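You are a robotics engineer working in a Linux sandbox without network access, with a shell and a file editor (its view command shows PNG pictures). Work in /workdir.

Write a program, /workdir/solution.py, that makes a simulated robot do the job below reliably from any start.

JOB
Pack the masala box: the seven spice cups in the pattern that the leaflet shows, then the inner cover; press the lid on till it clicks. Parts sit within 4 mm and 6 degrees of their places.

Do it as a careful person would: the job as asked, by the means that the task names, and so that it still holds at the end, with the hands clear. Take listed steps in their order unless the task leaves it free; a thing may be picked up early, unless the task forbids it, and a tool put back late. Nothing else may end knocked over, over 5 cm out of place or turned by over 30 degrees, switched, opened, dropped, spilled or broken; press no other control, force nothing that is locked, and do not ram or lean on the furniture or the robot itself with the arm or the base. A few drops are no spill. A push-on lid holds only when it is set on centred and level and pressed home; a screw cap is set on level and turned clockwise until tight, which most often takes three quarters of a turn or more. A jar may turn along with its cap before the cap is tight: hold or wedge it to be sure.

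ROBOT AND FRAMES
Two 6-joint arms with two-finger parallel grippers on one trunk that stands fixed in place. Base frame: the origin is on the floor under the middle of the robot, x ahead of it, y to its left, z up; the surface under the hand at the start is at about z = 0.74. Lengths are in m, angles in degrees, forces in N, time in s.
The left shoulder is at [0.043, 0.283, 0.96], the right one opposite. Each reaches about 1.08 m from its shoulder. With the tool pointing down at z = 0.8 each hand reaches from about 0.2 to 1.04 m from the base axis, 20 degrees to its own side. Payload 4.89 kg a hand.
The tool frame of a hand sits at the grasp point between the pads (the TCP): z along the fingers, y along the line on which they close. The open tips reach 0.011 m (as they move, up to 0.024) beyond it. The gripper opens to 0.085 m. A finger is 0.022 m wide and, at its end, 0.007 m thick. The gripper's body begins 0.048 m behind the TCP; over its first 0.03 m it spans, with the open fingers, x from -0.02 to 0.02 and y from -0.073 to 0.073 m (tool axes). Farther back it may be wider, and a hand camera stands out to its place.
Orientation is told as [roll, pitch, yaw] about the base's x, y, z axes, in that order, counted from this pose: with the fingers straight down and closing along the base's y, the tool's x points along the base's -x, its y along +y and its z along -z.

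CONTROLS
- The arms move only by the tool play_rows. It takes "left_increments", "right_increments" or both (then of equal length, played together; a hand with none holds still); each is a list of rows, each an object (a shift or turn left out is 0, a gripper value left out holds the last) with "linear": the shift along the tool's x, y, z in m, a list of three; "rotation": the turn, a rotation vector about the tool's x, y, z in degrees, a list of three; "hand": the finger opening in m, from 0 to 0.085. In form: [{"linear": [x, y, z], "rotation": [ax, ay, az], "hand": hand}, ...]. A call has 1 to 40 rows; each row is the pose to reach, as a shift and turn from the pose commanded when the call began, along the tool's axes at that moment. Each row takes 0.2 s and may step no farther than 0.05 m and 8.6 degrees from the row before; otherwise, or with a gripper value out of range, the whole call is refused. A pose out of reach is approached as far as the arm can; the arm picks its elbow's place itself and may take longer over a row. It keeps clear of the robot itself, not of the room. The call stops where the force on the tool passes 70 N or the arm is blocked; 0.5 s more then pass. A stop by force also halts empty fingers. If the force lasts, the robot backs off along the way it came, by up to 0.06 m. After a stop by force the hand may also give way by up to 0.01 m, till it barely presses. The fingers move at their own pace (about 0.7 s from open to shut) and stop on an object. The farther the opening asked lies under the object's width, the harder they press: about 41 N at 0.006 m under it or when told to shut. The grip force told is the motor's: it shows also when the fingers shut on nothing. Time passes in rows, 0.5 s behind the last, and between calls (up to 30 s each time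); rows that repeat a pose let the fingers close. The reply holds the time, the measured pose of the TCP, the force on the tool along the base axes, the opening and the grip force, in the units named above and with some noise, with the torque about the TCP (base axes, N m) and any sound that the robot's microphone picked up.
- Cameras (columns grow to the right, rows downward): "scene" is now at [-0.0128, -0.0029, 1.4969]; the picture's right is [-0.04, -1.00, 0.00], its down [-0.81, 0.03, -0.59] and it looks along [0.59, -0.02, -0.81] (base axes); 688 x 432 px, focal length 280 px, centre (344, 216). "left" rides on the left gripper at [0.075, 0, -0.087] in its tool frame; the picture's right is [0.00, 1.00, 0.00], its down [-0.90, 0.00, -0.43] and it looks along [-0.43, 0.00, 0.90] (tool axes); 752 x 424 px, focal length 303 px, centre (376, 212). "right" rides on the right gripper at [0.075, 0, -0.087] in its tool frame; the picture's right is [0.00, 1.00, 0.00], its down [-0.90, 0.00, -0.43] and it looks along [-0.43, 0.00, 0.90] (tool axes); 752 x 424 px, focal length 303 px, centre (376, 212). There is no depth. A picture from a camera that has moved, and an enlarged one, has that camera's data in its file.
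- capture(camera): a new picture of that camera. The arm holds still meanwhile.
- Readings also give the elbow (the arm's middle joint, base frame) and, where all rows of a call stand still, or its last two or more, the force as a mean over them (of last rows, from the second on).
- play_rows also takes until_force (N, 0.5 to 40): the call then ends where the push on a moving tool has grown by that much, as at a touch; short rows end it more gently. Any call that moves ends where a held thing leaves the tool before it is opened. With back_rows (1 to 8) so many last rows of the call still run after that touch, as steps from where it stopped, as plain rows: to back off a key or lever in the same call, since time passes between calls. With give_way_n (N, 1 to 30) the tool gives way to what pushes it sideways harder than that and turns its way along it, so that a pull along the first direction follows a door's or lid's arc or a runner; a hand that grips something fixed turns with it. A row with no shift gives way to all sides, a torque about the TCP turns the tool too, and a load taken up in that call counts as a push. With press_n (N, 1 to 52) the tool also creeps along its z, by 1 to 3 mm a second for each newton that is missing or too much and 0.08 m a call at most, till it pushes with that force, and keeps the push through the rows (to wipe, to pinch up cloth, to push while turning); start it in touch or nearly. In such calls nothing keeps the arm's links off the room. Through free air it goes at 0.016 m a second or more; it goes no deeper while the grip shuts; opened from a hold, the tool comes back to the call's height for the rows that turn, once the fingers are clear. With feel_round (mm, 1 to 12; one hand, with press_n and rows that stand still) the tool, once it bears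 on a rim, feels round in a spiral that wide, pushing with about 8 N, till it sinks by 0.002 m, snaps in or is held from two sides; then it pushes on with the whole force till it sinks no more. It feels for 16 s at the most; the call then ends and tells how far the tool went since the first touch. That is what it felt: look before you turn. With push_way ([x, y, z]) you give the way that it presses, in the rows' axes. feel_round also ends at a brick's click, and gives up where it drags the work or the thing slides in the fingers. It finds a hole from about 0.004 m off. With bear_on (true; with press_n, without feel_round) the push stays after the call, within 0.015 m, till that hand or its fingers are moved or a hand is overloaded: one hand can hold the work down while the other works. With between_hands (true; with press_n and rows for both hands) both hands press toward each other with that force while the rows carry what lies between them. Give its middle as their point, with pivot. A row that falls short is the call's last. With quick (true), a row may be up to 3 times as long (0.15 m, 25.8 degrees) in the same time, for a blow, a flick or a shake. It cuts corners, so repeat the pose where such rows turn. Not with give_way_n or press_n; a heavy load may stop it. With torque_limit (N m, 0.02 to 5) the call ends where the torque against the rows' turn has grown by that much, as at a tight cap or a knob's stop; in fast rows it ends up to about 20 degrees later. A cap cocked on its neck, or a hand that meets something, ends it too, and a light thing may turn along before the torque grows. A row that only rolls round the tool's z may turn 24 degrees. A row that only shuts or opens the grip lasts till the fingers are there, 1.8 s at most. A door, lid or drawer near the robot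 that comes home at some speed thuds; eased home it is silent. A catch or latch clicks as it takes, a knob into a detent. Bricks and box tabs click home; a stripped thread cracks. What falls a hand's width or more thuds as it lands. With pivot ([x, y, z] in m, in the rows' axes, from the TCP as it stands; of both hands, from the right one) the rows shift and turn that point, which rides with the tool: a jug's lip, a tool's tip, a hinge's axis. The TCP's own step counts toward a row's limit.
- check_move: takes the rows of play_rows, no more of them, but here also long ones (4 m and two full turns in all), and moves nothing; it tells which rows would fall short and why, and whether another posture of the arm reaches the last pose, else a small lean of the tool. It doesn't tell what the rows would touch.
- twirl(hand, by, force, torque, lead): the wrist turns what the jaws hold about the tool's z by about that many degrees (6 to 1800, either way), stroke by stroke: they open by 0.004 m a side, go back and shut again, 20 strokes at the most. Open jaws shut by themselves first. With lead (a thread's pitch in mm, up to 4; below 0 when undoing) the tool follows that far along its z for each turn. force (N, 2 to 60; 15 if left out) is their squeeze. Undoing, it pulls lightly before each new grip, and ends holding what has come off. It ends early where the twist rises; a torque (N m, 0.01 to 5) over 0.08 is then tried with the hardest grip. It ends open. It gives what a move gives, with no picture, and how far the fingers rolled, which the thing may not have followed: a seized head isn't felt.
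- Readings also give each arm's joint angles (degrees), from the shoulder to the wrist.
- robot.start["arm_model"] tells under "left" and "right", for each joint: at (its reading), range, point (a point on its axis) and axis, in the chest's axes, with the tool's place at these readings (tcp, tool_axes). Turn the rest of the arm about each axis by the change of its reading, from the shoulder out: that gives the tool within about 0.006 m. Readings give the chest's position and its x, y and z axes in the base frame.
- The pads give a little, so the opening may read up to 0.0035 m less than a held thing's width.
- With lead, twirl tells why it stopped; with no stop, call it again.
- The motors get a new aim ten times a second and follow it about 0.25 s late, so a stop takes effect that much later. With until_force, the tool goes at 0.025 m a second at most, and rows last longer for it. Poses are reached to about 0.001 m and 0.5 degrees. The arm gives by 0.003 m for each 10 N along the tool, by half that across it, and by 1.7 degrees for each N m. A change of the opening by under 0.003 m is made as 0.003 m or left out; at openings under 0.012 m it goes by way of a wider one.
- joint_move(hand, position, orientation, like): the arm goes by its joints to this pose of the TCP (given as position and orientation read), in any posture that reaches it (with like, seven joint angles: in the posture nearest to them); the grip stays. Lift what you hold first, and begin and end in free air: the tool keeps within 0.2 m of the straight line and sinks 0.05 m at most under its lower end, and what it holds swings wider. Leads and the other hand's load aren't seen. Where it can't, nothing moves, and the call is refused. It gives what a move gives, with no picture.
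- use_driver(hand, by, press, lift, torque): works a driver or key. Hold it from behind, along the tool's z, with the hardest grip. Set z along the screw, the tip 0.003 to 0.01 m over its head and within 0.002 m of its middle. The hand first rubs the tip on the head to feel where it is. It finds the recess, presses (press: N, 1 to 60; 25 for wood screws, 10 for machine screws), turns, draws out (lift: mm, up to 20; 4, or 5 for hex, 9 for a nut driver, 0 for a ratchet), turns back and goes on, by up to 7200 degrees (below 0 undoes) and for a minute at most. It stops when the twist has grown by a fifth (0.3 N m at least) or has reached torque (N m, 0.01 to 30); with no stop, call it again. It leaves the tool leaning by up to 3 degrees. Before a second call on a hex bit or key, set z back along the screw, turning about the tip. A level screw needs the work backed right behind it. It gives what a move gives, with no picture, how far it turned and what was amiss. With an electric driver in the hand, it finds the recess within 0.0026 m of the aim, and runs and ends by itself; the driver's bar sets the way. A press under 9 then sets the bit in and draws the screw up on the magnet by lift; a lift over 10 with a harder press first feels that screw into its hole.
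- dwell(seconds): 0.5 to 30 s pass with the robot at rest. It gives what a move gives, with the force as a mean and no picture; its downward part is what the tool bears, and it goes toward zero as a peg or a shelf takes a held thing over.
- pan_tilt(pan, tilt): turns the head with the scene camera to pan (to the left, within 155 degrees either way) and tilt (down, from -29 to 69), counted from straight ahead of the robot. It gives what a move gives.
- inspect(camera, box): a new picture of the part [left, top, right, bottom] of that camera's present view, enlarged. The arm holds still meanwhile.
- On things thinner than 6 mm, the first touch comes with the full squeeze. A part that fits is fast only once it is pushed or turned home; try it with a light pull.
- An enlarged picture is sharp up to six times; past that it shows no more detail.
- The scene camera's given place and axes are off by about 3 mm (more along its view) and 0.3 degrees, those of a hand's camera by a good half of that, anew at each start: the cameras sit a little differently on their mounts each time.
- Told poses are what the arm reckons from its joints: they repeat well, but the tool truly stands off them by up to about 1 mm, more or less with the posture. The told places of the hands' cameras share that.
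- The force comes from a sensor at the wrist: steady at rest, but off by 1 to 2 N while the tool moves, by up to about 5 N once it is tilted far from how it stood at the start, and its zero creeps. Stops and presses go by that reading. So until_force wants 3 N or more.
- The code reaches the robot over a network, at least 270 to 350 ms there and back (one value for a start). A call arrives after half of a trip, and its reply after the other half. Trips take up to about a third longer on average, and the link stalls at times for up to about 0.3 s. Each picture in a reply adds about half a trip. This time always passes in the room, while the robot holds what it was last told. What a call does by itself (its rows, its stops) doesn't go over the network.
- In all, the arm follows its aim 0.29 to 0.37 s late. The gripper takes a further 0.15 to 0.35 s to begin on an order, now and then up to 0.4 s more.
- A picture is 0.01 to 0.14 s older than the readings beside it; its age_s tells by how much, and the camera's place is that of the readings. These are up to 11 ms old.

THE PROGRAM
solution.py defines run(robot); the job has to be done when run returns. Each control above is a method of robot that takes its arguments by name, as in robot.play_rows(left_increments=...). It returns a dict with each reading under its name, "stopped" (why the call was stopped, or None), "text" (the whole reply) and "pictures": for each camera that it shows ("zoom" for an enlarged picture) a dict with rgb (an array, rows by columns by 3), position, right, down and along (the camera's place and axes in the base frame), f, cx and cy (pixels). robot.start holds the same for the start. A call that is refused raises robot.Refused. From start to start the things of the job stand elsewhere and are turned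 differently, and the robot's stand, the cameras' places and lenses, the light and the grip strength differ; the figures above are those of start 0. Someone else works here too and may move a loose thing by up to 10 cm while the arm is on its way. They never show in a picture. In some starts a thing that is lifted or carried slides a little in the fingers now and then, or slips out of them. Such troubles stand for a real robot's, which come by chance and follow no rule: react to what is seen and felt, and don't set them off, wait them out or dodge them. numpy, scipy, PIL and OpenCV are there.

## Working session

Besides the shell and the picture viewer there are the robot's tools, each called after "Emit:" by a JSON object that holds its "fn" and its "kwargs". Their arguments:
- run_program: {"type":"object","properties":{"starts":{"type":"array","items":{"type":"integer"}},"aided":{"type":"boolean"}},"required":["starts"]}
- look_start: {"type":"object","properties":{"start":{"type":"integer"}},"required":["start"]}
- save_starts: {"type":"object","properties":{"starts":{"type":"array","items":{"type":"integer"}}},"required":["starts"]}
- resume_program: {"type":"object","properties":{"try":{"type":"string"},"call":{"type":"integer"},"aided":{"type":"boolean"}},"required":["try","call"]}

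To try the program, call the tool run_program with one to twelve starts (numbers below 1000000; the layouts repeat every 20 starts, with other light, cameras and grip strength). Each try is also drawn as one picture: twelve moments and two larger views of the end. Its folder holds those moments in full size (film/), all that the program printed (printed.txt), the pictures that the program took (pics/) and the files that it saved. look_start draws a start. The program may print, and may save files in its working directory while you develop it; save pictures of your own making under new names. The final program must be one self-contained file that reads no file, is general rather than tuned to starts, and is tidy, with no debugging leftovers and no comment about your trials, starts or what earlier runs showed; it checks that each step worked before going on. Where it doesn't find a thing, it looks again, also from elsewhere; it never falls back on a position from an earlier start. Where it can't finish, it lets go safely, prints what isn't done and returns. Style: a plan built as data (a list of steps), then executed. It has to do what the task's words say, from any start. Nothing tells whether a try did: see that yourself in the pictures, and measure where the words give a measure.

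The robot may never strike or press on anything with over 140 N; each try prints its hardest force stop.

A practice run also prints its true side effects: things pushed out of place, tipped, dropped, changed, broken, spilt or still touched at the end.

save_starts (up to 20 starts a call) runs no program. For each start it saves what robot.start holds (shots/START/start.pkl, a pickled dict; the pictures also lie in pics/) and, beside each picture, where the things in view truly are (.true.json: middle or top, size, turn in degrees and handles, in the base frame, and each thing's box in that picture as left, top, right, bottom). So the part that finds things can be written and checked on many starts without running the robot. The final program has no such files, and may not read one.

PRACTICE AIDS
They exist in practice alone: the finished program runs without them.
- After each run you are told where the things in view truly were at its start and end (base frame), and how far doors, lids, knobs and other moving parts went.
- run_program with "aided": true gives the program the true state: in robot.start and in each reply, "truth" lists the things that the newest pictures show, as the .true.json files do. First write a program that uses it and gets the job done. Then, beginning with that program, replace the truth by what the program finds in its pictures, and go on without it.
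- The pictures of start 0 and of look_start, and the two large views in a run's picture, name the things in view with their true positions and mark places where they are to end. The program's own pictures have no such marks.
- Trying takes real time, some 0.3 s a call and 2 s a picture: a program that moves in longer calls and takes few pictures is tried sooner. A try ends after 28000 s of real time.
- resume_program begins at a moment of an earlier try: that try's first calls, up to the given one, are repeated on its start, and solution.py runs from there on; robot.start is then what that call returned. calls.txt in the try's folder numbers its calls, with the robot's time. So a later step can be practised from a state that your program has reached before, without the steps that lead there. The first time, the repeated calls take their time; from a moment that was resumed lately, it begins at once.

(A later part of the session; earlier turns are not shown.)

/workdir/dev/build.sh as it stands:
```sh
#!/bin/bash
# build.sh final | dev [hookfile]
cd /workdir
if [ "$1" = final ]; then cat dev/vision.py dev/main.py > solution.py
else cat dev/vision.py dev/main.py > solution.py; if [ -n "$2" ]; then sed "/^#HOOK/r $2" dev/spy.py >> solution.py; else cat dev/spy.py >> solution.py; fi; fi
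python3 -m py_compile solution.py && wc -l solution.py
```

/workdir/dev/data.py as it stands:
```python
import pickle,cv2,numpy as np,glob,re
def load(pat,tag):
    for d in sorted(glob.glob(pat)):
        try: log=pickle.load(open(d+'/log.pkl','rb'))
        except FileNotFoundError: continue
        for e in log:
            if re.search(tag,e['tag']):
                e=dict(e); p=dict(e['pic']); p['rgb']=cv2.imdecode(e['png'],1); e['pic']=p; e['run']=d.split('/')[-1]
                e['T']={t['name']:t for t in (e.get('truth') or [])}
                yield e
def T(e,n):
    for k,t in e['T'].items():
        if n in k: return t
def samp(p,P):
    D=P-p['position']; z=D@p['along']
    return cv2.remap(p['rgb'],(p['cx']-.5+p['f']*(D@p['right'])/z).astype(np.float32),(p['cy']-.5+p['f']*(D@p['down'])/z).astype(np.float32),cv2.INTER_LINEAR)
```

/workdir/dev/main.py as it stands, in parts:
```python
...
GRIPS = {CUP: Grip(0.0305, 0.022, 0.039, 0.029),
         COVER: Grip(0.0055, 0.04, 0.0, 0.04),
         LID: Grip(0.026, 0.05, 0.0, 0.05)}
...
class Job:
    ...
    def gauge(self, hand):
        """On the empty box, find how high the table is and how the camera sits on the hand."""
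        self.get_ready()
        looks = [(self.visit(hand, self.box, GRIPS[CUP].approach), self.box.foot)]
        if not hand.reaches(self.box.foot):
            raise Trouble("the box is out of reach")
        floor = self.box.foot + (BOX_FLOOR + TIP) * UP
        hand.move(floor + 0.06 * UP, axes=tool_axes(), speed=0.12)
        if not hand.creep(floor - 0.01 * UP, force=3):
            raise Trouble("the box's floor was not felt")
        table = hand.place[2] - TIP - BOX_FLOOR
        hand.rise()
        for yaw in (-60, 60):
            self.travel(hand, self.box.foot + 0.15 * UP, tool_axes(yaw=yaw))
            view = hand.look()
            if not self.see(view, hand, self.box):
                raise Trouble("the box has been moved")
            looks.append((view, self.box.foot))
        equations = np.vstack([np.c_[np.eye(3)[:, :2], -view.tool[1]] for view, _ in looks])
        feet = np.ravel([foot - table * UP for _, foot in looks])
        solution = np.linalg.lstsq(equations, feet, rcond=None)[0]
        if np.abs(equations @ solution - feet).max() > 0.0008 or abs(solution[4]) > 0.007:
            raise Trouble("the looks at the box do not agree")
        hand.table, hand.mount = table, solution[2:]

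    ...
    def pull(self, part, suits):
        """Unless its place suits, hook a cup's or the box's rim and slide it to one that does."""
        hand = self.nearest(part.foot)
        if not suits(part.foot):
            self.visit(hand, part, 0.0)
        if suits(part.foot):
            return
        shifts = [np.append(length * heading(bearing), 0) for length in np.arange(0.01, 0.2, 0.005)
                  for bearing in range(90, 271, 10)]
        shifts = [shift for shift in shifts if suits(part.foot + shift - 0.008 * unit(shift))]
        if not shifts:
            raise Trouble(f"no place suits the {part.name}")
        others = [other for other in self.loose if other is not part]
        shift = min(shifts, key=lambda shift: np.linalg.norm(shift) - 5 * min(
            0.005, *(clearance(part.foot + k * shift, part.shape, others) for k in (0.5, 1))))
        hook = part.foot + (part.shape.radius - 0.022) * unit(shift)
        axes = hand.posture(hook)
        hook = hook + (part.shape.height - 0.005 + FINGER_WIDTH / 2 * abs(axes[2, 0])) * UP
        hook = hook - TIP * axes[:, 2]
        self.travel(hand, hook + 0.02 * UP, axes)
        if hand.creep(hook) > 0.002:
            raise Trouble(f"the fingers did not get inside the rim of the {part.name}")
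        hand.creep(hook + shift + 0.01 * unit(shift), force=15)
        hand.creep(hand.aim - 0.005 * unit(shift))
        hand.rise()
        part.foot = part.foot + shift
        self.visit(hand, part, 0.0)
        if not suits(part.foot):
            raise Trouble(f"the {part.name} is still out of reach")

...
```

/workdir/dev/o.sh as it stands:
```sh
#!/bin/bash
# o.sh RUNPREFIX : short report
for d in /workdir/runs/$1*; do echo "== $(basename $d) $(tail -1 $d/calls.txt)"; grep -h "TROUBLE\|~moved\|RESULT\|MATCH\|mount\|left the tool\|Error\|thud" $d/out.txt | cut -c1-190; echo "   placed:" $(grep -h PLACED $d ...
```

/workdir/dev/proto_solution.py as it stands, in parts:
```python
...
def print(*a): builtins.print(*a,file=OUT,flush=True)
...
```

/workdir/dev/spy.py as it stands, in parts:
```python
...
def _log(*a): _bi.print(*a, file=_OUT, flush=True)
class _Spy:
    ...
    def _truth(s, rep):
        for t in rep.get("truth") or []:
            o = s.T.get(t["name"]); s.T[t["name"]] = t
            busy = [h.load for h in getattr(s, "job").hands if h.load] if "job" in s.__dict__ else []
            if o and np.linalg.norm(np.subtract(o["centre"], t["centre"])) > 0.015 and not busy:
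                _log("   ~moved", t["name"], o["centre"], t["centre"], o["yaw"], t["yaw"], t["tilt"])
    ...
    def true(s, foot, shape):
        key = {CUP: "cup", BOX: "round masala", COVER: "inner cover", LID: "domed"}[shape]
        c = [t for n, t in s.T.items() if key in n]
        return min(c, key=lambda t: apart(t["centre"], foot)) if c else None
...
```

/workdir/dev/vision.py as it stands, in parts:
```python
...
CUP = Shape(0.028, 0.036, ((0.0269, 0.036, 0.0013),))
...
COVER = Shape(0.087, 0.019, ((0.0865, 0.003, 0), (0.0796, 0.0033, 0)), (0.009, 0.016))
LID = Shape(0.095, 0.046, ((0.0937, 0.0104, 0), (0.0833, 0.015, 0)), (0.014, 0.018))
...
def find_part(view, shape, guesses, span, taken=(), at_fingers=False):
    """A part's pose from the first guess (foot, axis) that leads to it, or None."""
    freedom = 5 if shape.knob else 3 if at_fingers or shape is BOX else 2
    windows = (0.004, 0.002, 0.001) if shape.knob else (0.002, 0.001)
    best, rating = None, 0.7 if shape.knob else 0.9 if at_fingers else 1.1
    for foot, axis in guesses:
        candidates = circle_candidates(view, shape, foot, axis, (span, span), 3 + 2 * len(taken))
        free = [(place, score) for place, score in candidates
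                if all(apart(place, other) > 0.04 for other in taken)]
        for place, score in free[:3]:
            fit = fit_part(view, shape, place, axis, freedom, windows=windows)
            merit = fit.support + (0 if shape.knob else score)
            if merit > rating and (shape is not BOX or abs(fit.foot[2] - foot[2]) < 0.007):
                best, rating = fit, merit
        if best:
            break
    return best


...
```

View /workdir/view/a.png

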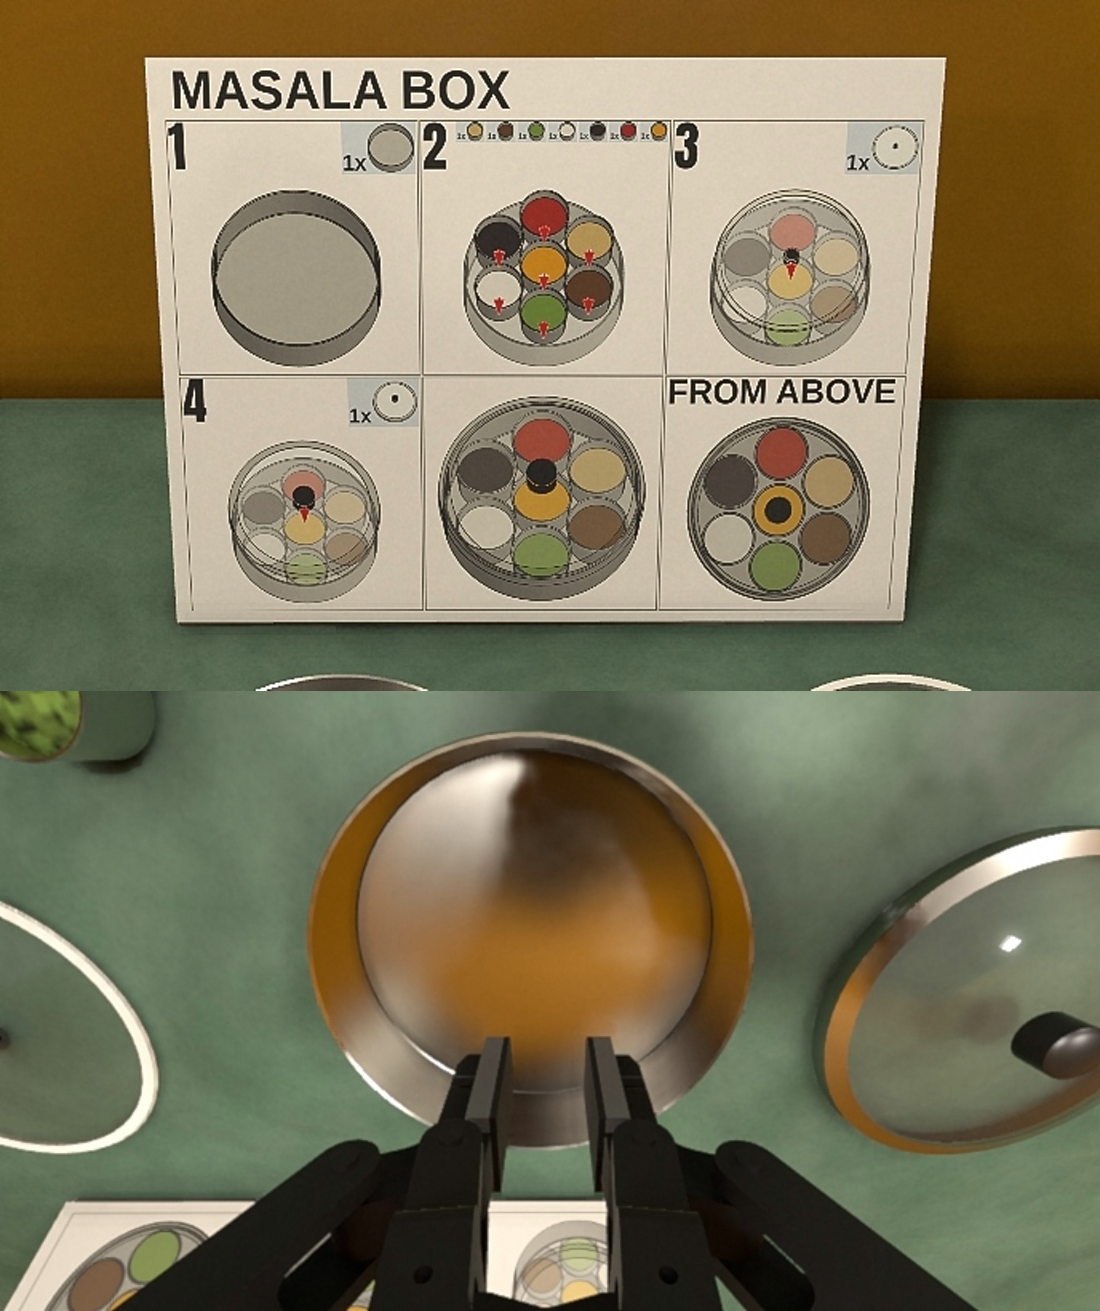

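```bash
cd /workdir && python3 - <<'E'
s=open('dev/main.py').read()
old="> 0.0008 or abs(solution[4]) > 0.007:"
assert old in s
s=s.replace(old,"> 0.002:")
open('dev/main.py','w').write(s)
s=open('dev/vision.py').read()
s=s.replace("abs(fit.foot[2] - foot[2]) < 0.007","abs(fit.foot[2] - foot[2]) < 0.008")
open('dev/vision.py','w').write(s)
E
cat > dev/hook_slip.py <<'E'
def _hook(spy):
    import random
    rng = random.Random(int(abs(spy.start["left_position"][0]) * 1e5) + int(_time.time()))
    left = {COVER: 2, LID: 2, CUP: 0}; plan = {}
    real = spy._r
    class R:
        def __getattr__(s, n): return getattr(real, n)
        def play_rows(s, **kw):
            h = [h for h in spy.job.hands if h.load]
            if not h or "until_force" in kw or not left[h[0].load.shape]: plan.clear(); return real.play_rows(**kw)
            h = h[0]; key = h.name + "_increments"; sh = h.load.shape
            if key not in kw: return real.play_rows(**kw)
            if not plan: plan.update(skip=rng.random() < 0.8)
            if plan["skip"]: plan["skip"] = False; return real.play_rows(**kw)
            rows = kw[key]; j = rng.randrange(len(rows) // 3, len(rows)); left[sh] -= 1; plan.clear()
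            rows = rows[:j + 3]
            rows = [dict(r, **({"hand": GRIPS[sh].release} if i >= j - 1 else {})) for i, r in enumerate(rows)]
            real.play_rows(**{key: rows + [rows[-1]] * 3})
            rep = real.play_rows(**{key: [{"hand": GRIPS[sh].hold}]})
            t = real.capture(camera=h.name)["truth"]; spy._truth({"truth": t})
            t = spy.true(rep[h.name + "_position"], sh)
            _log("   ~moved FORCED SLIP", h.load.name, "at", rep[h.name + "_position"], "box", np.round(spy.job.box.foot[:2], 3).tolist(), "lies", t["centre"], t["tilt"])
            if sh.knob: rep["stopped"] = "the held thing left the tool"
            return rep
    spy._r = R()
E
dev/build.sh dev dev/hook_slip.py
```

```text
1171 solution.py
```

Emit:
{"fn": "run_program", "kwargs": {"starts": [0,1,2,3,4,5], "aided": true}}

```text
start 0: the program ran to its end; ended at 492 s after 249 calls; force stops 0; side effects: none; picture: runs/018_start0/film.png
truly, at the start (base frame, m): round masala box middle [0.599, -0.044, 0.764], turned -94.0 degrees; turmeric cup middle [0.383, -0.262, 0.758], turned -4.0 degrees; chilli powder cup middle [0.436, -0.119, 0.758], turned 132.0 degrees; mustard seed cup middle [0.67, -0.517, 0.758], turned -120.0 degrees; salt cup middle [0.433, 0.116, 0.758], turned -103.0 degrees; cardamom cup middle [0.5, -0.282, 0.758], turned -6.0 degrees; cumin cup middle [0.368, 0.222, 0.758], turned -54.0 degrees; coriander seed cup middle [0.791, -0.445, 0.758], turned -69.0 degrees; white-rimmed inner cover middle [0.699, -0.258, 0.749], turned -93.0 degrees; domed masala box lid middle [0.694, 0.331, 0.763], turned -70.0 degrees; masala box leaflet middle [0.924, -0.063, 0.873], turned -89.0 degrees
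truly, at the end (base frame, m): round masala box middle [0.599, -0.044, 0.764], turned -94.0 degrees; turmeric cup middle [0.598, -0.042, 0.762], turned -4.0 degrees; chilli powder cup middle [0.657, -0.044, 0.762], turned 131.0 degrees; mustard seed cup middle [0.628, 0.007, 0.762], turned -60.0 degrees; salt cup middle [0.57, 0.008, 0.762], turned -163.0 degrees; cardamom cup middle [0.541, -0.043, 0.762], turned -6.0 degrees; cumin cup middle [0.57, -0.094, 0.762], turned 6.0 degrees; coriander seed cup middle [0.629, -0.093, 0.762], turned -129.0 degrees; white-rimmed inner cover middle [0.601, -0.044, 0.789], turned -95.0 degrees; domed masala box lid middle [0.599, -0.044, 0.804], turned -72.0 degrees
lay the inner cover on the cups: the inner cover slipped out of the fingers
lay the inner cover on the cups: the inner cover slipped out of the fingers
set the lid on: the lid slipped out of the fingers
set the lid on: the lid slipped out of the fingers
The box is packed and its lid has clicked home.

start 1: the program ran to its end; ended at 552 s after 258 calls; force stops 0; side effects: none; picture: runs/018_start1/film.png
truly, at the start (base frame, m): round masala box middle [0.73, -0.09, 0.764], turned -90.0 degrees; turmeric cup middle [0.57, -0.059, 0.758], turned -37.0 degrees; chilli powder cup middle [0.583, 0.047, 0.758], turned -80.0 degrees; mustard seed cup middle [0.629, -0.361, 0.758], turned 103.0 degrees; salt cup middle [0.813, 0.295, 0.758], turned 57.0 degrees; cardamom cup middle [0.673, -0.517, 0.758], turned 165.0 degrees; cumin cup middle [0.692, 0.303, 0.758], turned 160.0 degrees; coriander seed cup middle [0.898, -0.5, 0.758], turned -40.0 degrees; white-rimmed inner cover middle [0.788, -0.344, 0.749], turned -92.0 degrees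; domed masala box lid middle [0.8, 0.132, 0.763], turned -90.0 degrees
truly, at the end (base frame, m): round masala box middle [0.73, -0.09, 0.764], turned -90.0 degrees; turmeric cup middle [0.729, -0.09, 0.762], turned -37.0 degrees; chilli powder cup middle [0.788, -0.089, 0.762], turned -80.0 degrees; mustard seed cup middle [0.758, -0.041, 0.762], turned 163.0 degrees; salt cup middle [0.7, -0.04, 0.762], turned -3.0 degrees; cardamom cup middle [0.672, -0.089, 0.762], turned 165.0 degrees; cumin cup middle [0.701, -0.141, 0.762], turned -140.0 degrees; coriander seed cup middle [0.76, -0.141, 0.762], turned -99.0 degrees; white-rimmed inner cover middle [0.73, -0.091, 0.789], turned -92.0 degrees; domed masala box lid middle [0.73, -0.09, 0.804], turned -90.0 degrees
lay the inner cover on the cups: the inner cover slipped out of the fingers
lay the inner cover on the cups: the inner cover slipped out of the fingers
set the lid on: the lid slipped out of the fingers
set the lid on: the lid slipped out of the fingers
set the lid on: the lid slipped out of the fingers
The box is packed and its lid has clicked home.

start 2: the program ran to its end; ended at 546 s after 257 calls; force stops 0; side effects: none; picture: runs/018_start2/film.png
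truly, at the start (base frame, m): round masala box middle [0.65, -0.093, 0.764], turned -80.0 degrees; turmeric cup middle [0.47, -0.438, 0.758], turned 169.0 degrees; chilli powder cup middle [0.473, -0.206, 0.758], turned 29.0 degrees; mustard seed cup middle [0.37, -0.271, 0.758], turned 65.0 degrees; salt cup middle [0.61, 0.335, 0.758], turned 85.0 degrees; cardamom cup middle [0.388, -0.059, 0.758], turned 175.0 degrees; cumin cup middle [0.444, 0.083, 0.758], turned -118.0 degrees; coriander seed cup middle [0.52, -0.538, 0.758], turned -150.0 degrees; white-rimmed inner cover middle [0.629, -0.355, 0.749], turned -101.0 degrees; domed masala box lid middle [0.643, 0.165, 0.763], turned -84.0 degrees; masala box leaflet middle [0.919, -0.115, 0.873], turned -89.0 degrees
truly, at the end (base frame, m): round masala box middle [0.65, -0.093, 0.764], turned -80.0 degrees; turmeric cup middle [0.65, -0.094, 0.762], turned 169.0 degrees; chilli powder cup middle [0.708, -0.093, 0.762], turned 28.0 degrees; mustard seed cup middle [0.679, -0.042, 0.762], turned 125.0 degrees; salt cup middle [0.622, -0.043, 0.762], turned 25.0 degrees; cardamom cup middle [0.592, -0.093, 0.762], turned 175.0 degrees; cumin cup middle [0.621, -0.144, 0.762], turned -58.0 degrees; coriander seed cup middle [0.679, -0.144, 0.762], turned 150.0 degrees; white-rimmed inner cover middle [0.651, -0.093, 0.789], turned -104.0 degrees; domed masala box lid middle [0.65, -0.093, 0.803], turned -82.0 degrees
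lay the inner cover on the cups: the inner cover slipped out of the fingers
lay the inner cover on the cups: the inner cover slipped out of the fingers
set the lid on: the lid slipped out of the fingers
set the lid on: the lid slipped out of the fingers
The box is packed and its lid has clicked home.

start 3: the program ran to its end; ended at 531 s after 257 calls; force stops 0; side effects: none; picture: runs/018_start3/film.png
truly, at the start (base frame, m): round masala box middle [0.642, 0.068, 0.764], turned -9.0 degrees; turmeric cup middle [0.487, -0.258, 0.758], turned -82.0 degrees; chilli powder cup middle [0.447, 0.012, 0.758], turned -160.0 degrees; mustard seed cup middle [0.387, -0.307, 0.758], turned -118.0 degrees; salt cup middle [0.472, 0.243, 0.758], turned 5.0 degrees; cardamom cup middle [0.533, -0.11, 0.758], turned -174.0 degrees; cumin cup middle [0.429, 0.118, 0.758], turned 168.0 degrees; coriander seed cup middle [0.723, -0.434, 0.758], turned 94.0 degrees; white-rimmed inner cover middle [0.692, -0.236, 0.749], turned 105.0 degrees; domed masala box lid middle [0.678, 0.316, 0.763], turned 178.0 degrees; masala box leaflet middle [0.916, -0.04, 0.873], turned -90.0 degrees
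truly, at the end (base frame, m): round masala box middle [0.642, 0.068, 0.764], turned -9.0 degrees; turmeric cup middle [0.642, 0.067, 0.762], turned -82.0 degrees; chilli powder cup middle [0.699, 0.068, 0.762], turned -159.0 degrees; mustard seed cup middle [0.67, 0.118, 0.762], turned -59.0 degrees; salt cup middle [0.612, 0.119, 0.762], turned -57.0 degrees; cardamom cup middle [0.583, 0.068, 0.762], turned -174.0 degrees; cumin cup middle [0.611, 0.017, 0.762], turned -131.0 degrees; coriander seed cup middle [0.672, 0.017, 0.762], turned 34.0 degrees; white-rimmed inner cover middle [0.643, 0.068, 0.789], turned 107.0 degrees; domed masala box lid middle [0.641, 0.068, 0.804], turned 177.0 degrees
lay the inner cover on the cups: the inner cover slipped out of the fingers
lay the inner cover on the cups: the inner cover slipped out of the fingers
set the lid on: the lid slipped out of the fingers
set the lid on: the lid slipped out of the fingers
The box is packed and its lid has clicked home.

start 4: the program ran to its end; ended at 610 s after 277 calls; force stops 0; side effects: none; picture: runs/018_start4/film.png
truly, at the start (base frame, m): round masala box middle [0.786, -0.084, 0.764], turned -88.0 degrees; turmeric cup middle [0.635, -0.338, 0.758], turned -173.0 degrees; chilli powder cup middle [0.564, -0.014, 0.758], turned -16.0 degrees; mustard seed cup middle [0.603, -0.237, 0.758], turned -25.0 degrees; salt cup middle [0.597, 0.33, 0.758], turned 125.0 degrees; cardamom cup middle [0.828, -0.228, 0.758], turned -89.0 degrees; cumin cup middle [0.687, 0.066, 0.758], turned -69.0 degrees; coriander seed cup middle [0.768, -0.518, 0.758], turned -38.0 degrees; white-rimmed inner cover middle [0.933, -0.447, 0.749], turned 0.0 degrees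; domed masala box lid middle [0.864, 0.134, 0.763], turned -89.0 degrees
truly, at the end (base frame, m): round masala box middle [0.787, -0.084, 0.764], turned -88.0 degrees; turmeric cup middle [0.788, -0.083, 0.762], turned -173.0 degrees; chilli powder cup middle [0.845, -0.084, 0.762], turned -16.0 degrees; mustard seed cup middle [0.816, -0.033, 0.762], turned 34.0 degrees; salt cup middle [0.757, -0.033, 0.762], turned 65.0 degrees; cardamom cup middle [0.728, -0.083, 0.762], turned -89.0 degrees; cumin cup middle [0.757, -0.134, 0.762], turned -9.0 degrees; coriander seed cup middle [0.816, -0.134, 0.762], turned -99.0 degrees; white-rimmed inner cover middle [0.786, -0.084, 0.789], turned 0.0 degrees; domed masala box lid middle [0.787, -0.084, 0.804], turned -89.0 degrees
set cup no. 1 in its place: the cup no. 1 has been moved
lay the inner cover on the cups: the inner cover slipped out of the fingers
lay the inner cover on the cups: the inner cover slipped out of the fingers
set the lid on: the lid slipped out of the fingers
set the lid on: the right hand did not get where it was sent
make safe: the lid slipped out of the fingers
The box is packed and its lid has clicked home.

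start 5: the program ran to its end; ended at 491 s after 279 calls; force stops 0; side effects: none; picture: runs/018_start5/film.png
truly, at the start (base frame, m): round masala box middle [0.702, -0.094, 0.764], turned -93.0 degrees; turmeric cup middle [0.56, -0.328, 0.758], turned 55.0 degrees; chilli powder cup middle [0.533, -0.224, 0.758], turned 103.0 degrees; mustard seed cup middle [0.53, -0.424, 0.758], turned -95.0 degrees; salt cup middle [0.527, 0.306, 0.758], turned -111.0 degrees; cardamom cup middle [0.771, -0.547, 0.758], turned 107.0 degrees; cumin cup middle [0.519, 0.005, 0.758], turned -147.0 degrees; coriander seed cup middle [0.584, -0.528, 0.758], turned 80.0 degrees; white-rimmed inner cover middle [0.74, -0.341, 0.749], turned -80.0 degrees; domed masala box lid middle [0.697, 0.161, 0.763], turned -105.0 degrees; masala box leaflet middle [0.967, -0.125, 0.873], turned -88.0 degrees
truly, at the end (base frame, m): round masala box middle [0.702, -0.094, 0.764], turned -93.0 degrees; turmeric cup middle [0.703, -0.095, 0.762], turned 56.0 degrees; chilli powder cup middle [0.76, -0.095, 0.762], turned 104.0 degrees; mustard seed cup middle [0.731, -0.045, 0.762], turned -34.0 degrees; salt cup middle [0.673, -0.046, 0.762], turned -172.0 degrees; cardamom cup middle [0.644, -0.094, 0.762], turned 106.0 degrees; cumin cup middle [0.672, -0.146, 0.762], turned -89.0 degrees; coriander seed cup middle [0.731, -0.146, 0.762], turned 21.0 degrees; white-rimmed inner cover middle [0.725, -0.245, 0.777], turned -79.0 degrees; domed masala box lid middle [0.697, 0.161, 0.763], turned -105.0 degrees
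lay the inner cover on the cups: the inner cover slipped out of the fingers
lay the inner cover on the cups: the inner cover is not where it was
lay the inner cover on the cups: not found: inner cover
lay the inner cover on the cups: not found: inner cover
lay the inner cover on the cups: not found: inner cover
lay the inner cover on the cups: not found: inner cover
Not done: lay the inner cover on the cups; set the lid on; press the lid till it clicks; take the hands clear
```

```bash
cd /workdir && dev/o.sh 018 | grep -v "placed\|mount\|MATCH"
```

```text
== 018_start0 249 492.2 s play_rows
   ~moved FORCED SLIP inner cover at [0.6013, -0.0482, 0.835] box [0.599, -0.044] lies [0.63, -0.105, 0.798] 0
TROUBLE lay the inner cover on the cups the inner cover slipped out of the fingers
   ~moved FORCED SLIP inner cover at [0.6991, -0.258, 0.8325] box [0.599, -0.044] lies [0.689, -0.233, 0.749] 0
TROUBLE lay the inner cover on the cups the inner cover slipped out of the fingers
   ~moved FORCED SLIP lid at [0.6431, 0.1277, 0.856] box [0.6, -0.043] lies [0.671, 0.237, 0.763] 0
TROUBLE set the lid on the lid slipped out of the fingers
   ~moved FORCED SLIP lid at [0.6712, 0.2384, 0.8538] box [0.6, -0.043] lies [0.666, 0.237, 0.763] 0
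TROUBLE set the lid on the lid slipped out of the fingers
RESULT chil 0.0/0 cori 1.6/0 cumi 0.2/0 card 1.0/0 salt 1.8/0 must 0.8/0 turm 2.2/0 whit 2.0/0 dome 0.0/0 [0.781, 0.827]
== 018_start1 258 551.9 s play_rows
   ~moved FORCED SLIP inner cover at [0.73, -0.0915, 0.833] box [0.73, -0.091] lies [0.733, -0.105, 0.797] 5
TROUBLE lay the inner cover on the cups the inner cover slipped out of the fingers
   ~moved FORCED SLIP inner cover at [0.7325, -0.1045, 0.8405] box [0.73, -0.091] lies [0.733, -0.106, 0.798] 5
TROUBLE lay the inner cover on the cups the inner cover slipped out of the fingers
   #203 453.7s move<pick<pack [0.8003, 0.1317, 0.8544] [-0.4, 0.1, -0.2] F [0.3, 0.7, 0.1] M [-0.13, 0.05, -0.03] 0.0 ['stopped in row 5 (left hand): the held thing left the tool; the comman
TROUBLE set the lid on the lid slipped out of the fingers
   ~moved FORCED SLIP lid at [0.8009, 0.1314, 0.8544] box [0.73, -0.09] lies [0.804, 0.11, 0.763] 0
TROUBLE set the lid on the lid slipped out of the fingers
   ~moved FORCED SLIP lid at [0.8034, 0.111, 0.8478] box [0.73, -0.09] lies [0.803, 0.11, 0.763] 0
TROUBLE set the lid on the lid slipped out of the fingers
RESULT chil 1.0/0 cori 1.3/0 cumi 0.8/0 card 1.0/0 salt 1.0/0 must 1.6/0 turm 1.0/0 whit 1.0/0 dome 0.0/0 [0.781, 0.827]
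== 018_start2 257 546.3 s play_rows
   ~moved FORCED SLIP inner cover at [0.6485, -0.0929, 0.8332] box [0.65, -0.092] lies [0.648, -0.1, 0.796] 4
TROUBLE lay the inner cover on the cups the inner cover slipped out of the fingers
   ~moved FORCED SLIP inner cover at [0.63, -0.3536, 0.8332] box [0.65, -0.092] lies [0.63, -0.345, 0.749] 0
TROUBLE lay the inner cover on the cups the inner cover slipped out of the fingers
   ~moved FORCED SLIP lid at [0.6432, 0.165, 0.8481] box [0.65, -0.093] lies [0.641, 0.163, 0.763] 0
TROUBLE set the lid on the lid slipped out of the fingers
   ~moved FORCED SLIP lid at [0.6452, 0.0017, 0.8538] box [0.65, -0.093] lies [0.643, 0.091, 0.763] 0
TROUBLE set the lid on the lid slipped out of the fingers
RESULT chil 0.0/0 cori 0.8/0 cumi 0.8/0 card 0.0/0 salt 1.0/0 must 0.8/0 turm 1.0/0 whit 1.0/0 dome 0.0/0 [0.78, 0.826]
== 018_start3 257 531.0 s play_rows
   ~moved FORCED SLIP inner cover at [0.6425, 0.0646, 0.8344] box [0.641, 0.068] lies [0.653, -0.002, 0.798] 0
TROUBLE lay the inner cover on the cups the inner cover slipped out of the fingers
   ~moved FORCED SLIP inner cover at [0.6754, -0.1358, 0.8349] box [0.641, 0.068] lies [0.666, -0.065, 0.781] 22
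TROUBLE lay the inner cover on the cups the inner cover slipped out of the fingers
   ~moved FORCED SLIP lid at [0.6407, 0.0683, 0.8563] box [0.64, 0.068] lies [0.644, 0.077, 0.809] 5
TROUBLE set the lid on the lid slipped out of the fingers
   #209 457.9s move<rise<make_safe [0.6406, 0.068, 0.869] [-0.1, 0.0, 0.0] F [-0.8, 0.4, -1.0] M [-0.05, -0.11, -0.03] 0.0 ['stopped in row 1 (left hand): the held thing left the tool; the c
   ~moved FORCED SLIP lid at [0.6711, 0.2753, 0.8553] box [0.64, 0.068] lies [0.659, 0.171, 0.793] 19
TROUBLE set the lid on the lid slipped out of the fingers
RESULT chil 1.0/0 cori 1.3/0 cumi 2.1/0 card 1.0/0 salt 1.3/0 must 1.0/0 turm 1.0/0 whit 1.0/0 dome 1.0/0 [0.781, 0.827]
== 018_start4 277 609.7 s play_rows
   ~moved coriander seed cup [0.768, -0.518, 0.758] [0.738, -0.464, 0.758] -38.0 -40.0 0
TROUBLE set cup no. 1 in its place the cup no. 1 has been moved
   ~moved FORCED SLIP inner cover at [0.934, -0.4475, 0.8332] box [0.787, -0.084] lies [0.933, -0.447, 0.749] 0
TROUBLE lay the inner cover on the cups the inner cover slipped out of the fingers
   ~moved FORCED SLIP inner cover at [0.7889, -0.0964, 0.8326] box [0.787, -0.084] lies [0.801, -0.146, 0.798] 0
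TROUBLE lay the inner cover on the cups the inner cover slipped out of the fingers
   ~moved FORCED SLIP lid at [0.8005, -0.0469, 0.8517] box [0.786, -0.084] lies [0.822, 0.015, 0.793] 19
TROUBLE set the lid on the lid slipped out of the fingers
TROUBLE set the lid on the right hand did not get where it was sent
   ~moved FORCED SLIP lid at [0.8234, 0.0215, 0.8483] box [0.786, -0.084] lies [0.822, -0.015, 0.796] 21
TROUBLE make safe the lid slipped out of the fingers
RESULT chil 0.0/0 cori 0.2/0 cumi 1.0/0 card 1.4/0 salt 1.3/0 must 0.8/0 turm 1.4/0 whit 1.0/0 dome 0.0/0 [0.781, 0.827]
== 018_start5 279 490.5 s play_rows
   ~moved FORCED SLIP inner cover at [0.7074, -0.1371, 0.8335] box [0.701, -0.095] lies [0.725, -0.245, 0.777] 19
TROUBLE lay the inner cover on the cups the inner cover slipped out of the fingers
TROUBLE lay the inner cover on the cups the inner cover is not where it was
TROUBLE lay the inner cover on the cups not found: inner cover
TROUBLE lay the inner cover on the cups not found: inner cover
TROUBLE lay the inner cover on the cups not found: inner cover
TROUBLE lay the inner cover on the cups not found: inner cover
RESULT chil 1.0/0 cori 1.8/0 cumi 2.0/0 card 0.0/0 salt 2.2/0 must 1.2/0 turm 1.4/0 whit 152.7/19 dome 255.0/0 [0.74, 0.786]
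```

```bash
cd /workdir && sed -n '/FORCED SLIP/,+12p' runs/018_start5/out.txt | cut -c1-200;  sed -n '/FORCED SLIP lid/,+22p' runs/018_start4/out.txt | cut -c1-260 | head -26; python3 - <<'E'
import pickle
for e in pickle.load(open('runs/018_start5/log.pkl','rb')):
    n=int(e['tag'].split()[0])
    if 150<n<178: print(e['tag'],e['cam'],e['state']['right_position'])
E
```

```text
   ~moved FORCED SLIP inner cover at [0.7074, -0.1371, 0.8335] box [0.701, -0.095] lies [0.725, -0.245, 0.777] 19
TROUBLE lay the inner cover on the cups the inner cover slipped out of the fingers
STEP #151 325.3s make safe
STEP #152 327.3s lay the inner cover on the cups
      see #154 cover NONE 3.8s
      see #156 cover NONE 4.3s
TROUBLE lay the inner cover on the cups the inner cover is not where it was
STEP #156 335.8s make safe
STEP #156 335.8s lay the inner cover on the cups
TROUBLE lay the inner cover on the cups not found: inner cover
STEP #185 371.6s make safe
STEP #185 371.6s lay the inner cover on the cups
TROUBLE lay the inner cover on the cups not found: inner cover
   ~moved FORCED SLIP lid at [0.8005, -0.0469, 0.8517] box [0.786, -0.084] lies [0.822, 0.015, 0.793] 19
TROUBLE set the lid on the lid slipped out of the fingers
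STEP #214 475.1s make safe
STEP #215 477.1s set the lid on
      see #218 lid sup 0.81 at [0.8208, 0.0083, 0.7708] tilt 19.2 err [ 1.4  0.4 -0.5] true tilt 19 0.9s
      see #220 lid sup 0.88 at [0.8204, 0.0078, 0.7705] tilt 19.0 err [ 1.1 -0.2 -0.8] true tilt 19 0.7s
      see #222 lid held sup 0.89 at [0.8207, 0.0085, 0.7709] tilt 19.2 err [ 1.2  0.6 -0.4] true tilt 19 0.0s
   #223 499.2s creep<pick<pack [0.8259, 0.0229, 0.818] [-8.7, 3.0, -0.3] F [-0.1, 0.8, 2.0] M [-0.14, 0.09, -0.01] 0.0496 []
TROUBLE set the lid on the right hand did not get where it was sent
STEP #225 502.4s make safe
   ~moved FORCED SLIP lid at [0.8234, 0.0215, 0.8483] box [0.786, -0.084] lies [0.822, -0.015, 0.796] 21
TROUBLE make safe the lid slipped out of the fingers
STEP #226 505.9s make safe
STEP #227 507.9s set the lid on
      see #230 lid NONE 3.7s
      see #232 lid sup 0.85 at [0.818, -0.0222, 0.7749] tilt 21.0 err [-0.2  0.1  0.4] true tilt 21 1.7s
      see #234 lid sup 0.79 at [0.818, -0.0224, 0.7746] tilt 20.9 err [-0.3 -0.   0.1] true tilt 21 0.7s
      see #236 lid held sup 0.86 at [0.818, -0.022, 0.775] tilt 20.7 err [-0.3  0.2  0.6] true tilt 21 0.0s
   #237 536.8s creep<pick<pack [0.8256, -0.0065, 0.8211] [-19.1, 9.0, -1.6] F [-0.3, 0.8, 1.0] M [-0.1, -0.03, 0.08] 0.0501 []
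   #241 551.0s creep<put_back<pack [0.8641, 0.1345, 0.7899] [-0.2, -0.2, 0.0] F [-2.1, 0.1, 3.5] M [0.15, -0.12, 0.13] 0.028 ['stopped in row 35 (left hand): the force on the tool changed by as muc']
      see #245 box sup 0.99 at [0.7865, -0.0835, 0.74] tilt 0.0 err [0.5 0.5 0.5] true tilt 0 0.1s
      see #247 lid sup 0.93 at [0.8643, 0.1346, 0.7402] tilt 0.1 err [0.3 0.6 0.2] true tilt 0 0.3s
      see #249 lid held sup 0.94 at [0.8643, 0.1345, 0.7401] tilt 0.1 err [0.3 0.5 0.1] true tilt 0 0.1s
154 visit<pick<pack right [0.7072, -0.1374, 0.8704]
156 visit<pick<pack right [0.6677, -0.1367, 0.9597]
159 lookouts<overviews<survey<get_ready<pack scene [0.5007, -0.4995, 1.0808]
160 enlarged<overviews<survey<get_ready<pack scene [0.5007, -0.4995, 1.0808]
161 enlarged<overviews<survey<get_ready<pack scene [0.5007, -0.4995, 1.0808]
162 enlarged<overviews<survey<get_ready<pack scene [0.5007, -0.4995, 1.0808]
163 enlarged<overviews<survey<get_ready<pack scene [0.5007, -0.4995, 1.0808]
164 overviews<survey<get_ready<pack left [0.5007, -0.4995, 1.0808]
165 overviews<survey<get_ready<pack right [0.5007, -0.4995, 1.0808]
169 lookouts<overviews<survey<get_ready<pack scene [0.3604, -0.659, 1.0802]
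170 enlarged<overviews<survey<get_ready<pack scene [0.3604, -0.659, 1.0802]
171 enlarged<overviews<survey<get_ready<pack scene [0.3604, -0.659, 1.0802]
172 enlarged<overviews<survey<get_ready<pack scene [0.3604, -0.659, 1.0802]
173 enlarged<overviews<survey<get_ready<pack scene [0.3604, -0.659, 1.0802]
174 overviews<survey<get_ready<pack left [0.3604, -0.659, 1.0802]
175 overviews<survey<get_ready<pack right [0.3604, -0.659, 1.0802]
```

```bash
cd /workdir && python3 - <<'E'
import sys; sys.path.insert(0,'dev')
from data import *
L=[e['pic']['rgb'] for e in load('runs/018_start5','^(154|156) ')]+[e['pic']['rgb'] for e in load('runs/018_start4','^(230|232) ')]
cv2.imwrite('view/a.png',np.vstack([np.hstack(L[:2]),np.hstack(L[2:])])[:,:,::-1])
E
sed -n 223,226p runs/018_start4/calls.txt
```

```text
223 487.4 s play_rows
224 487.8 s capture
225 490.3 s play_rows
226 490.8 s capture
```

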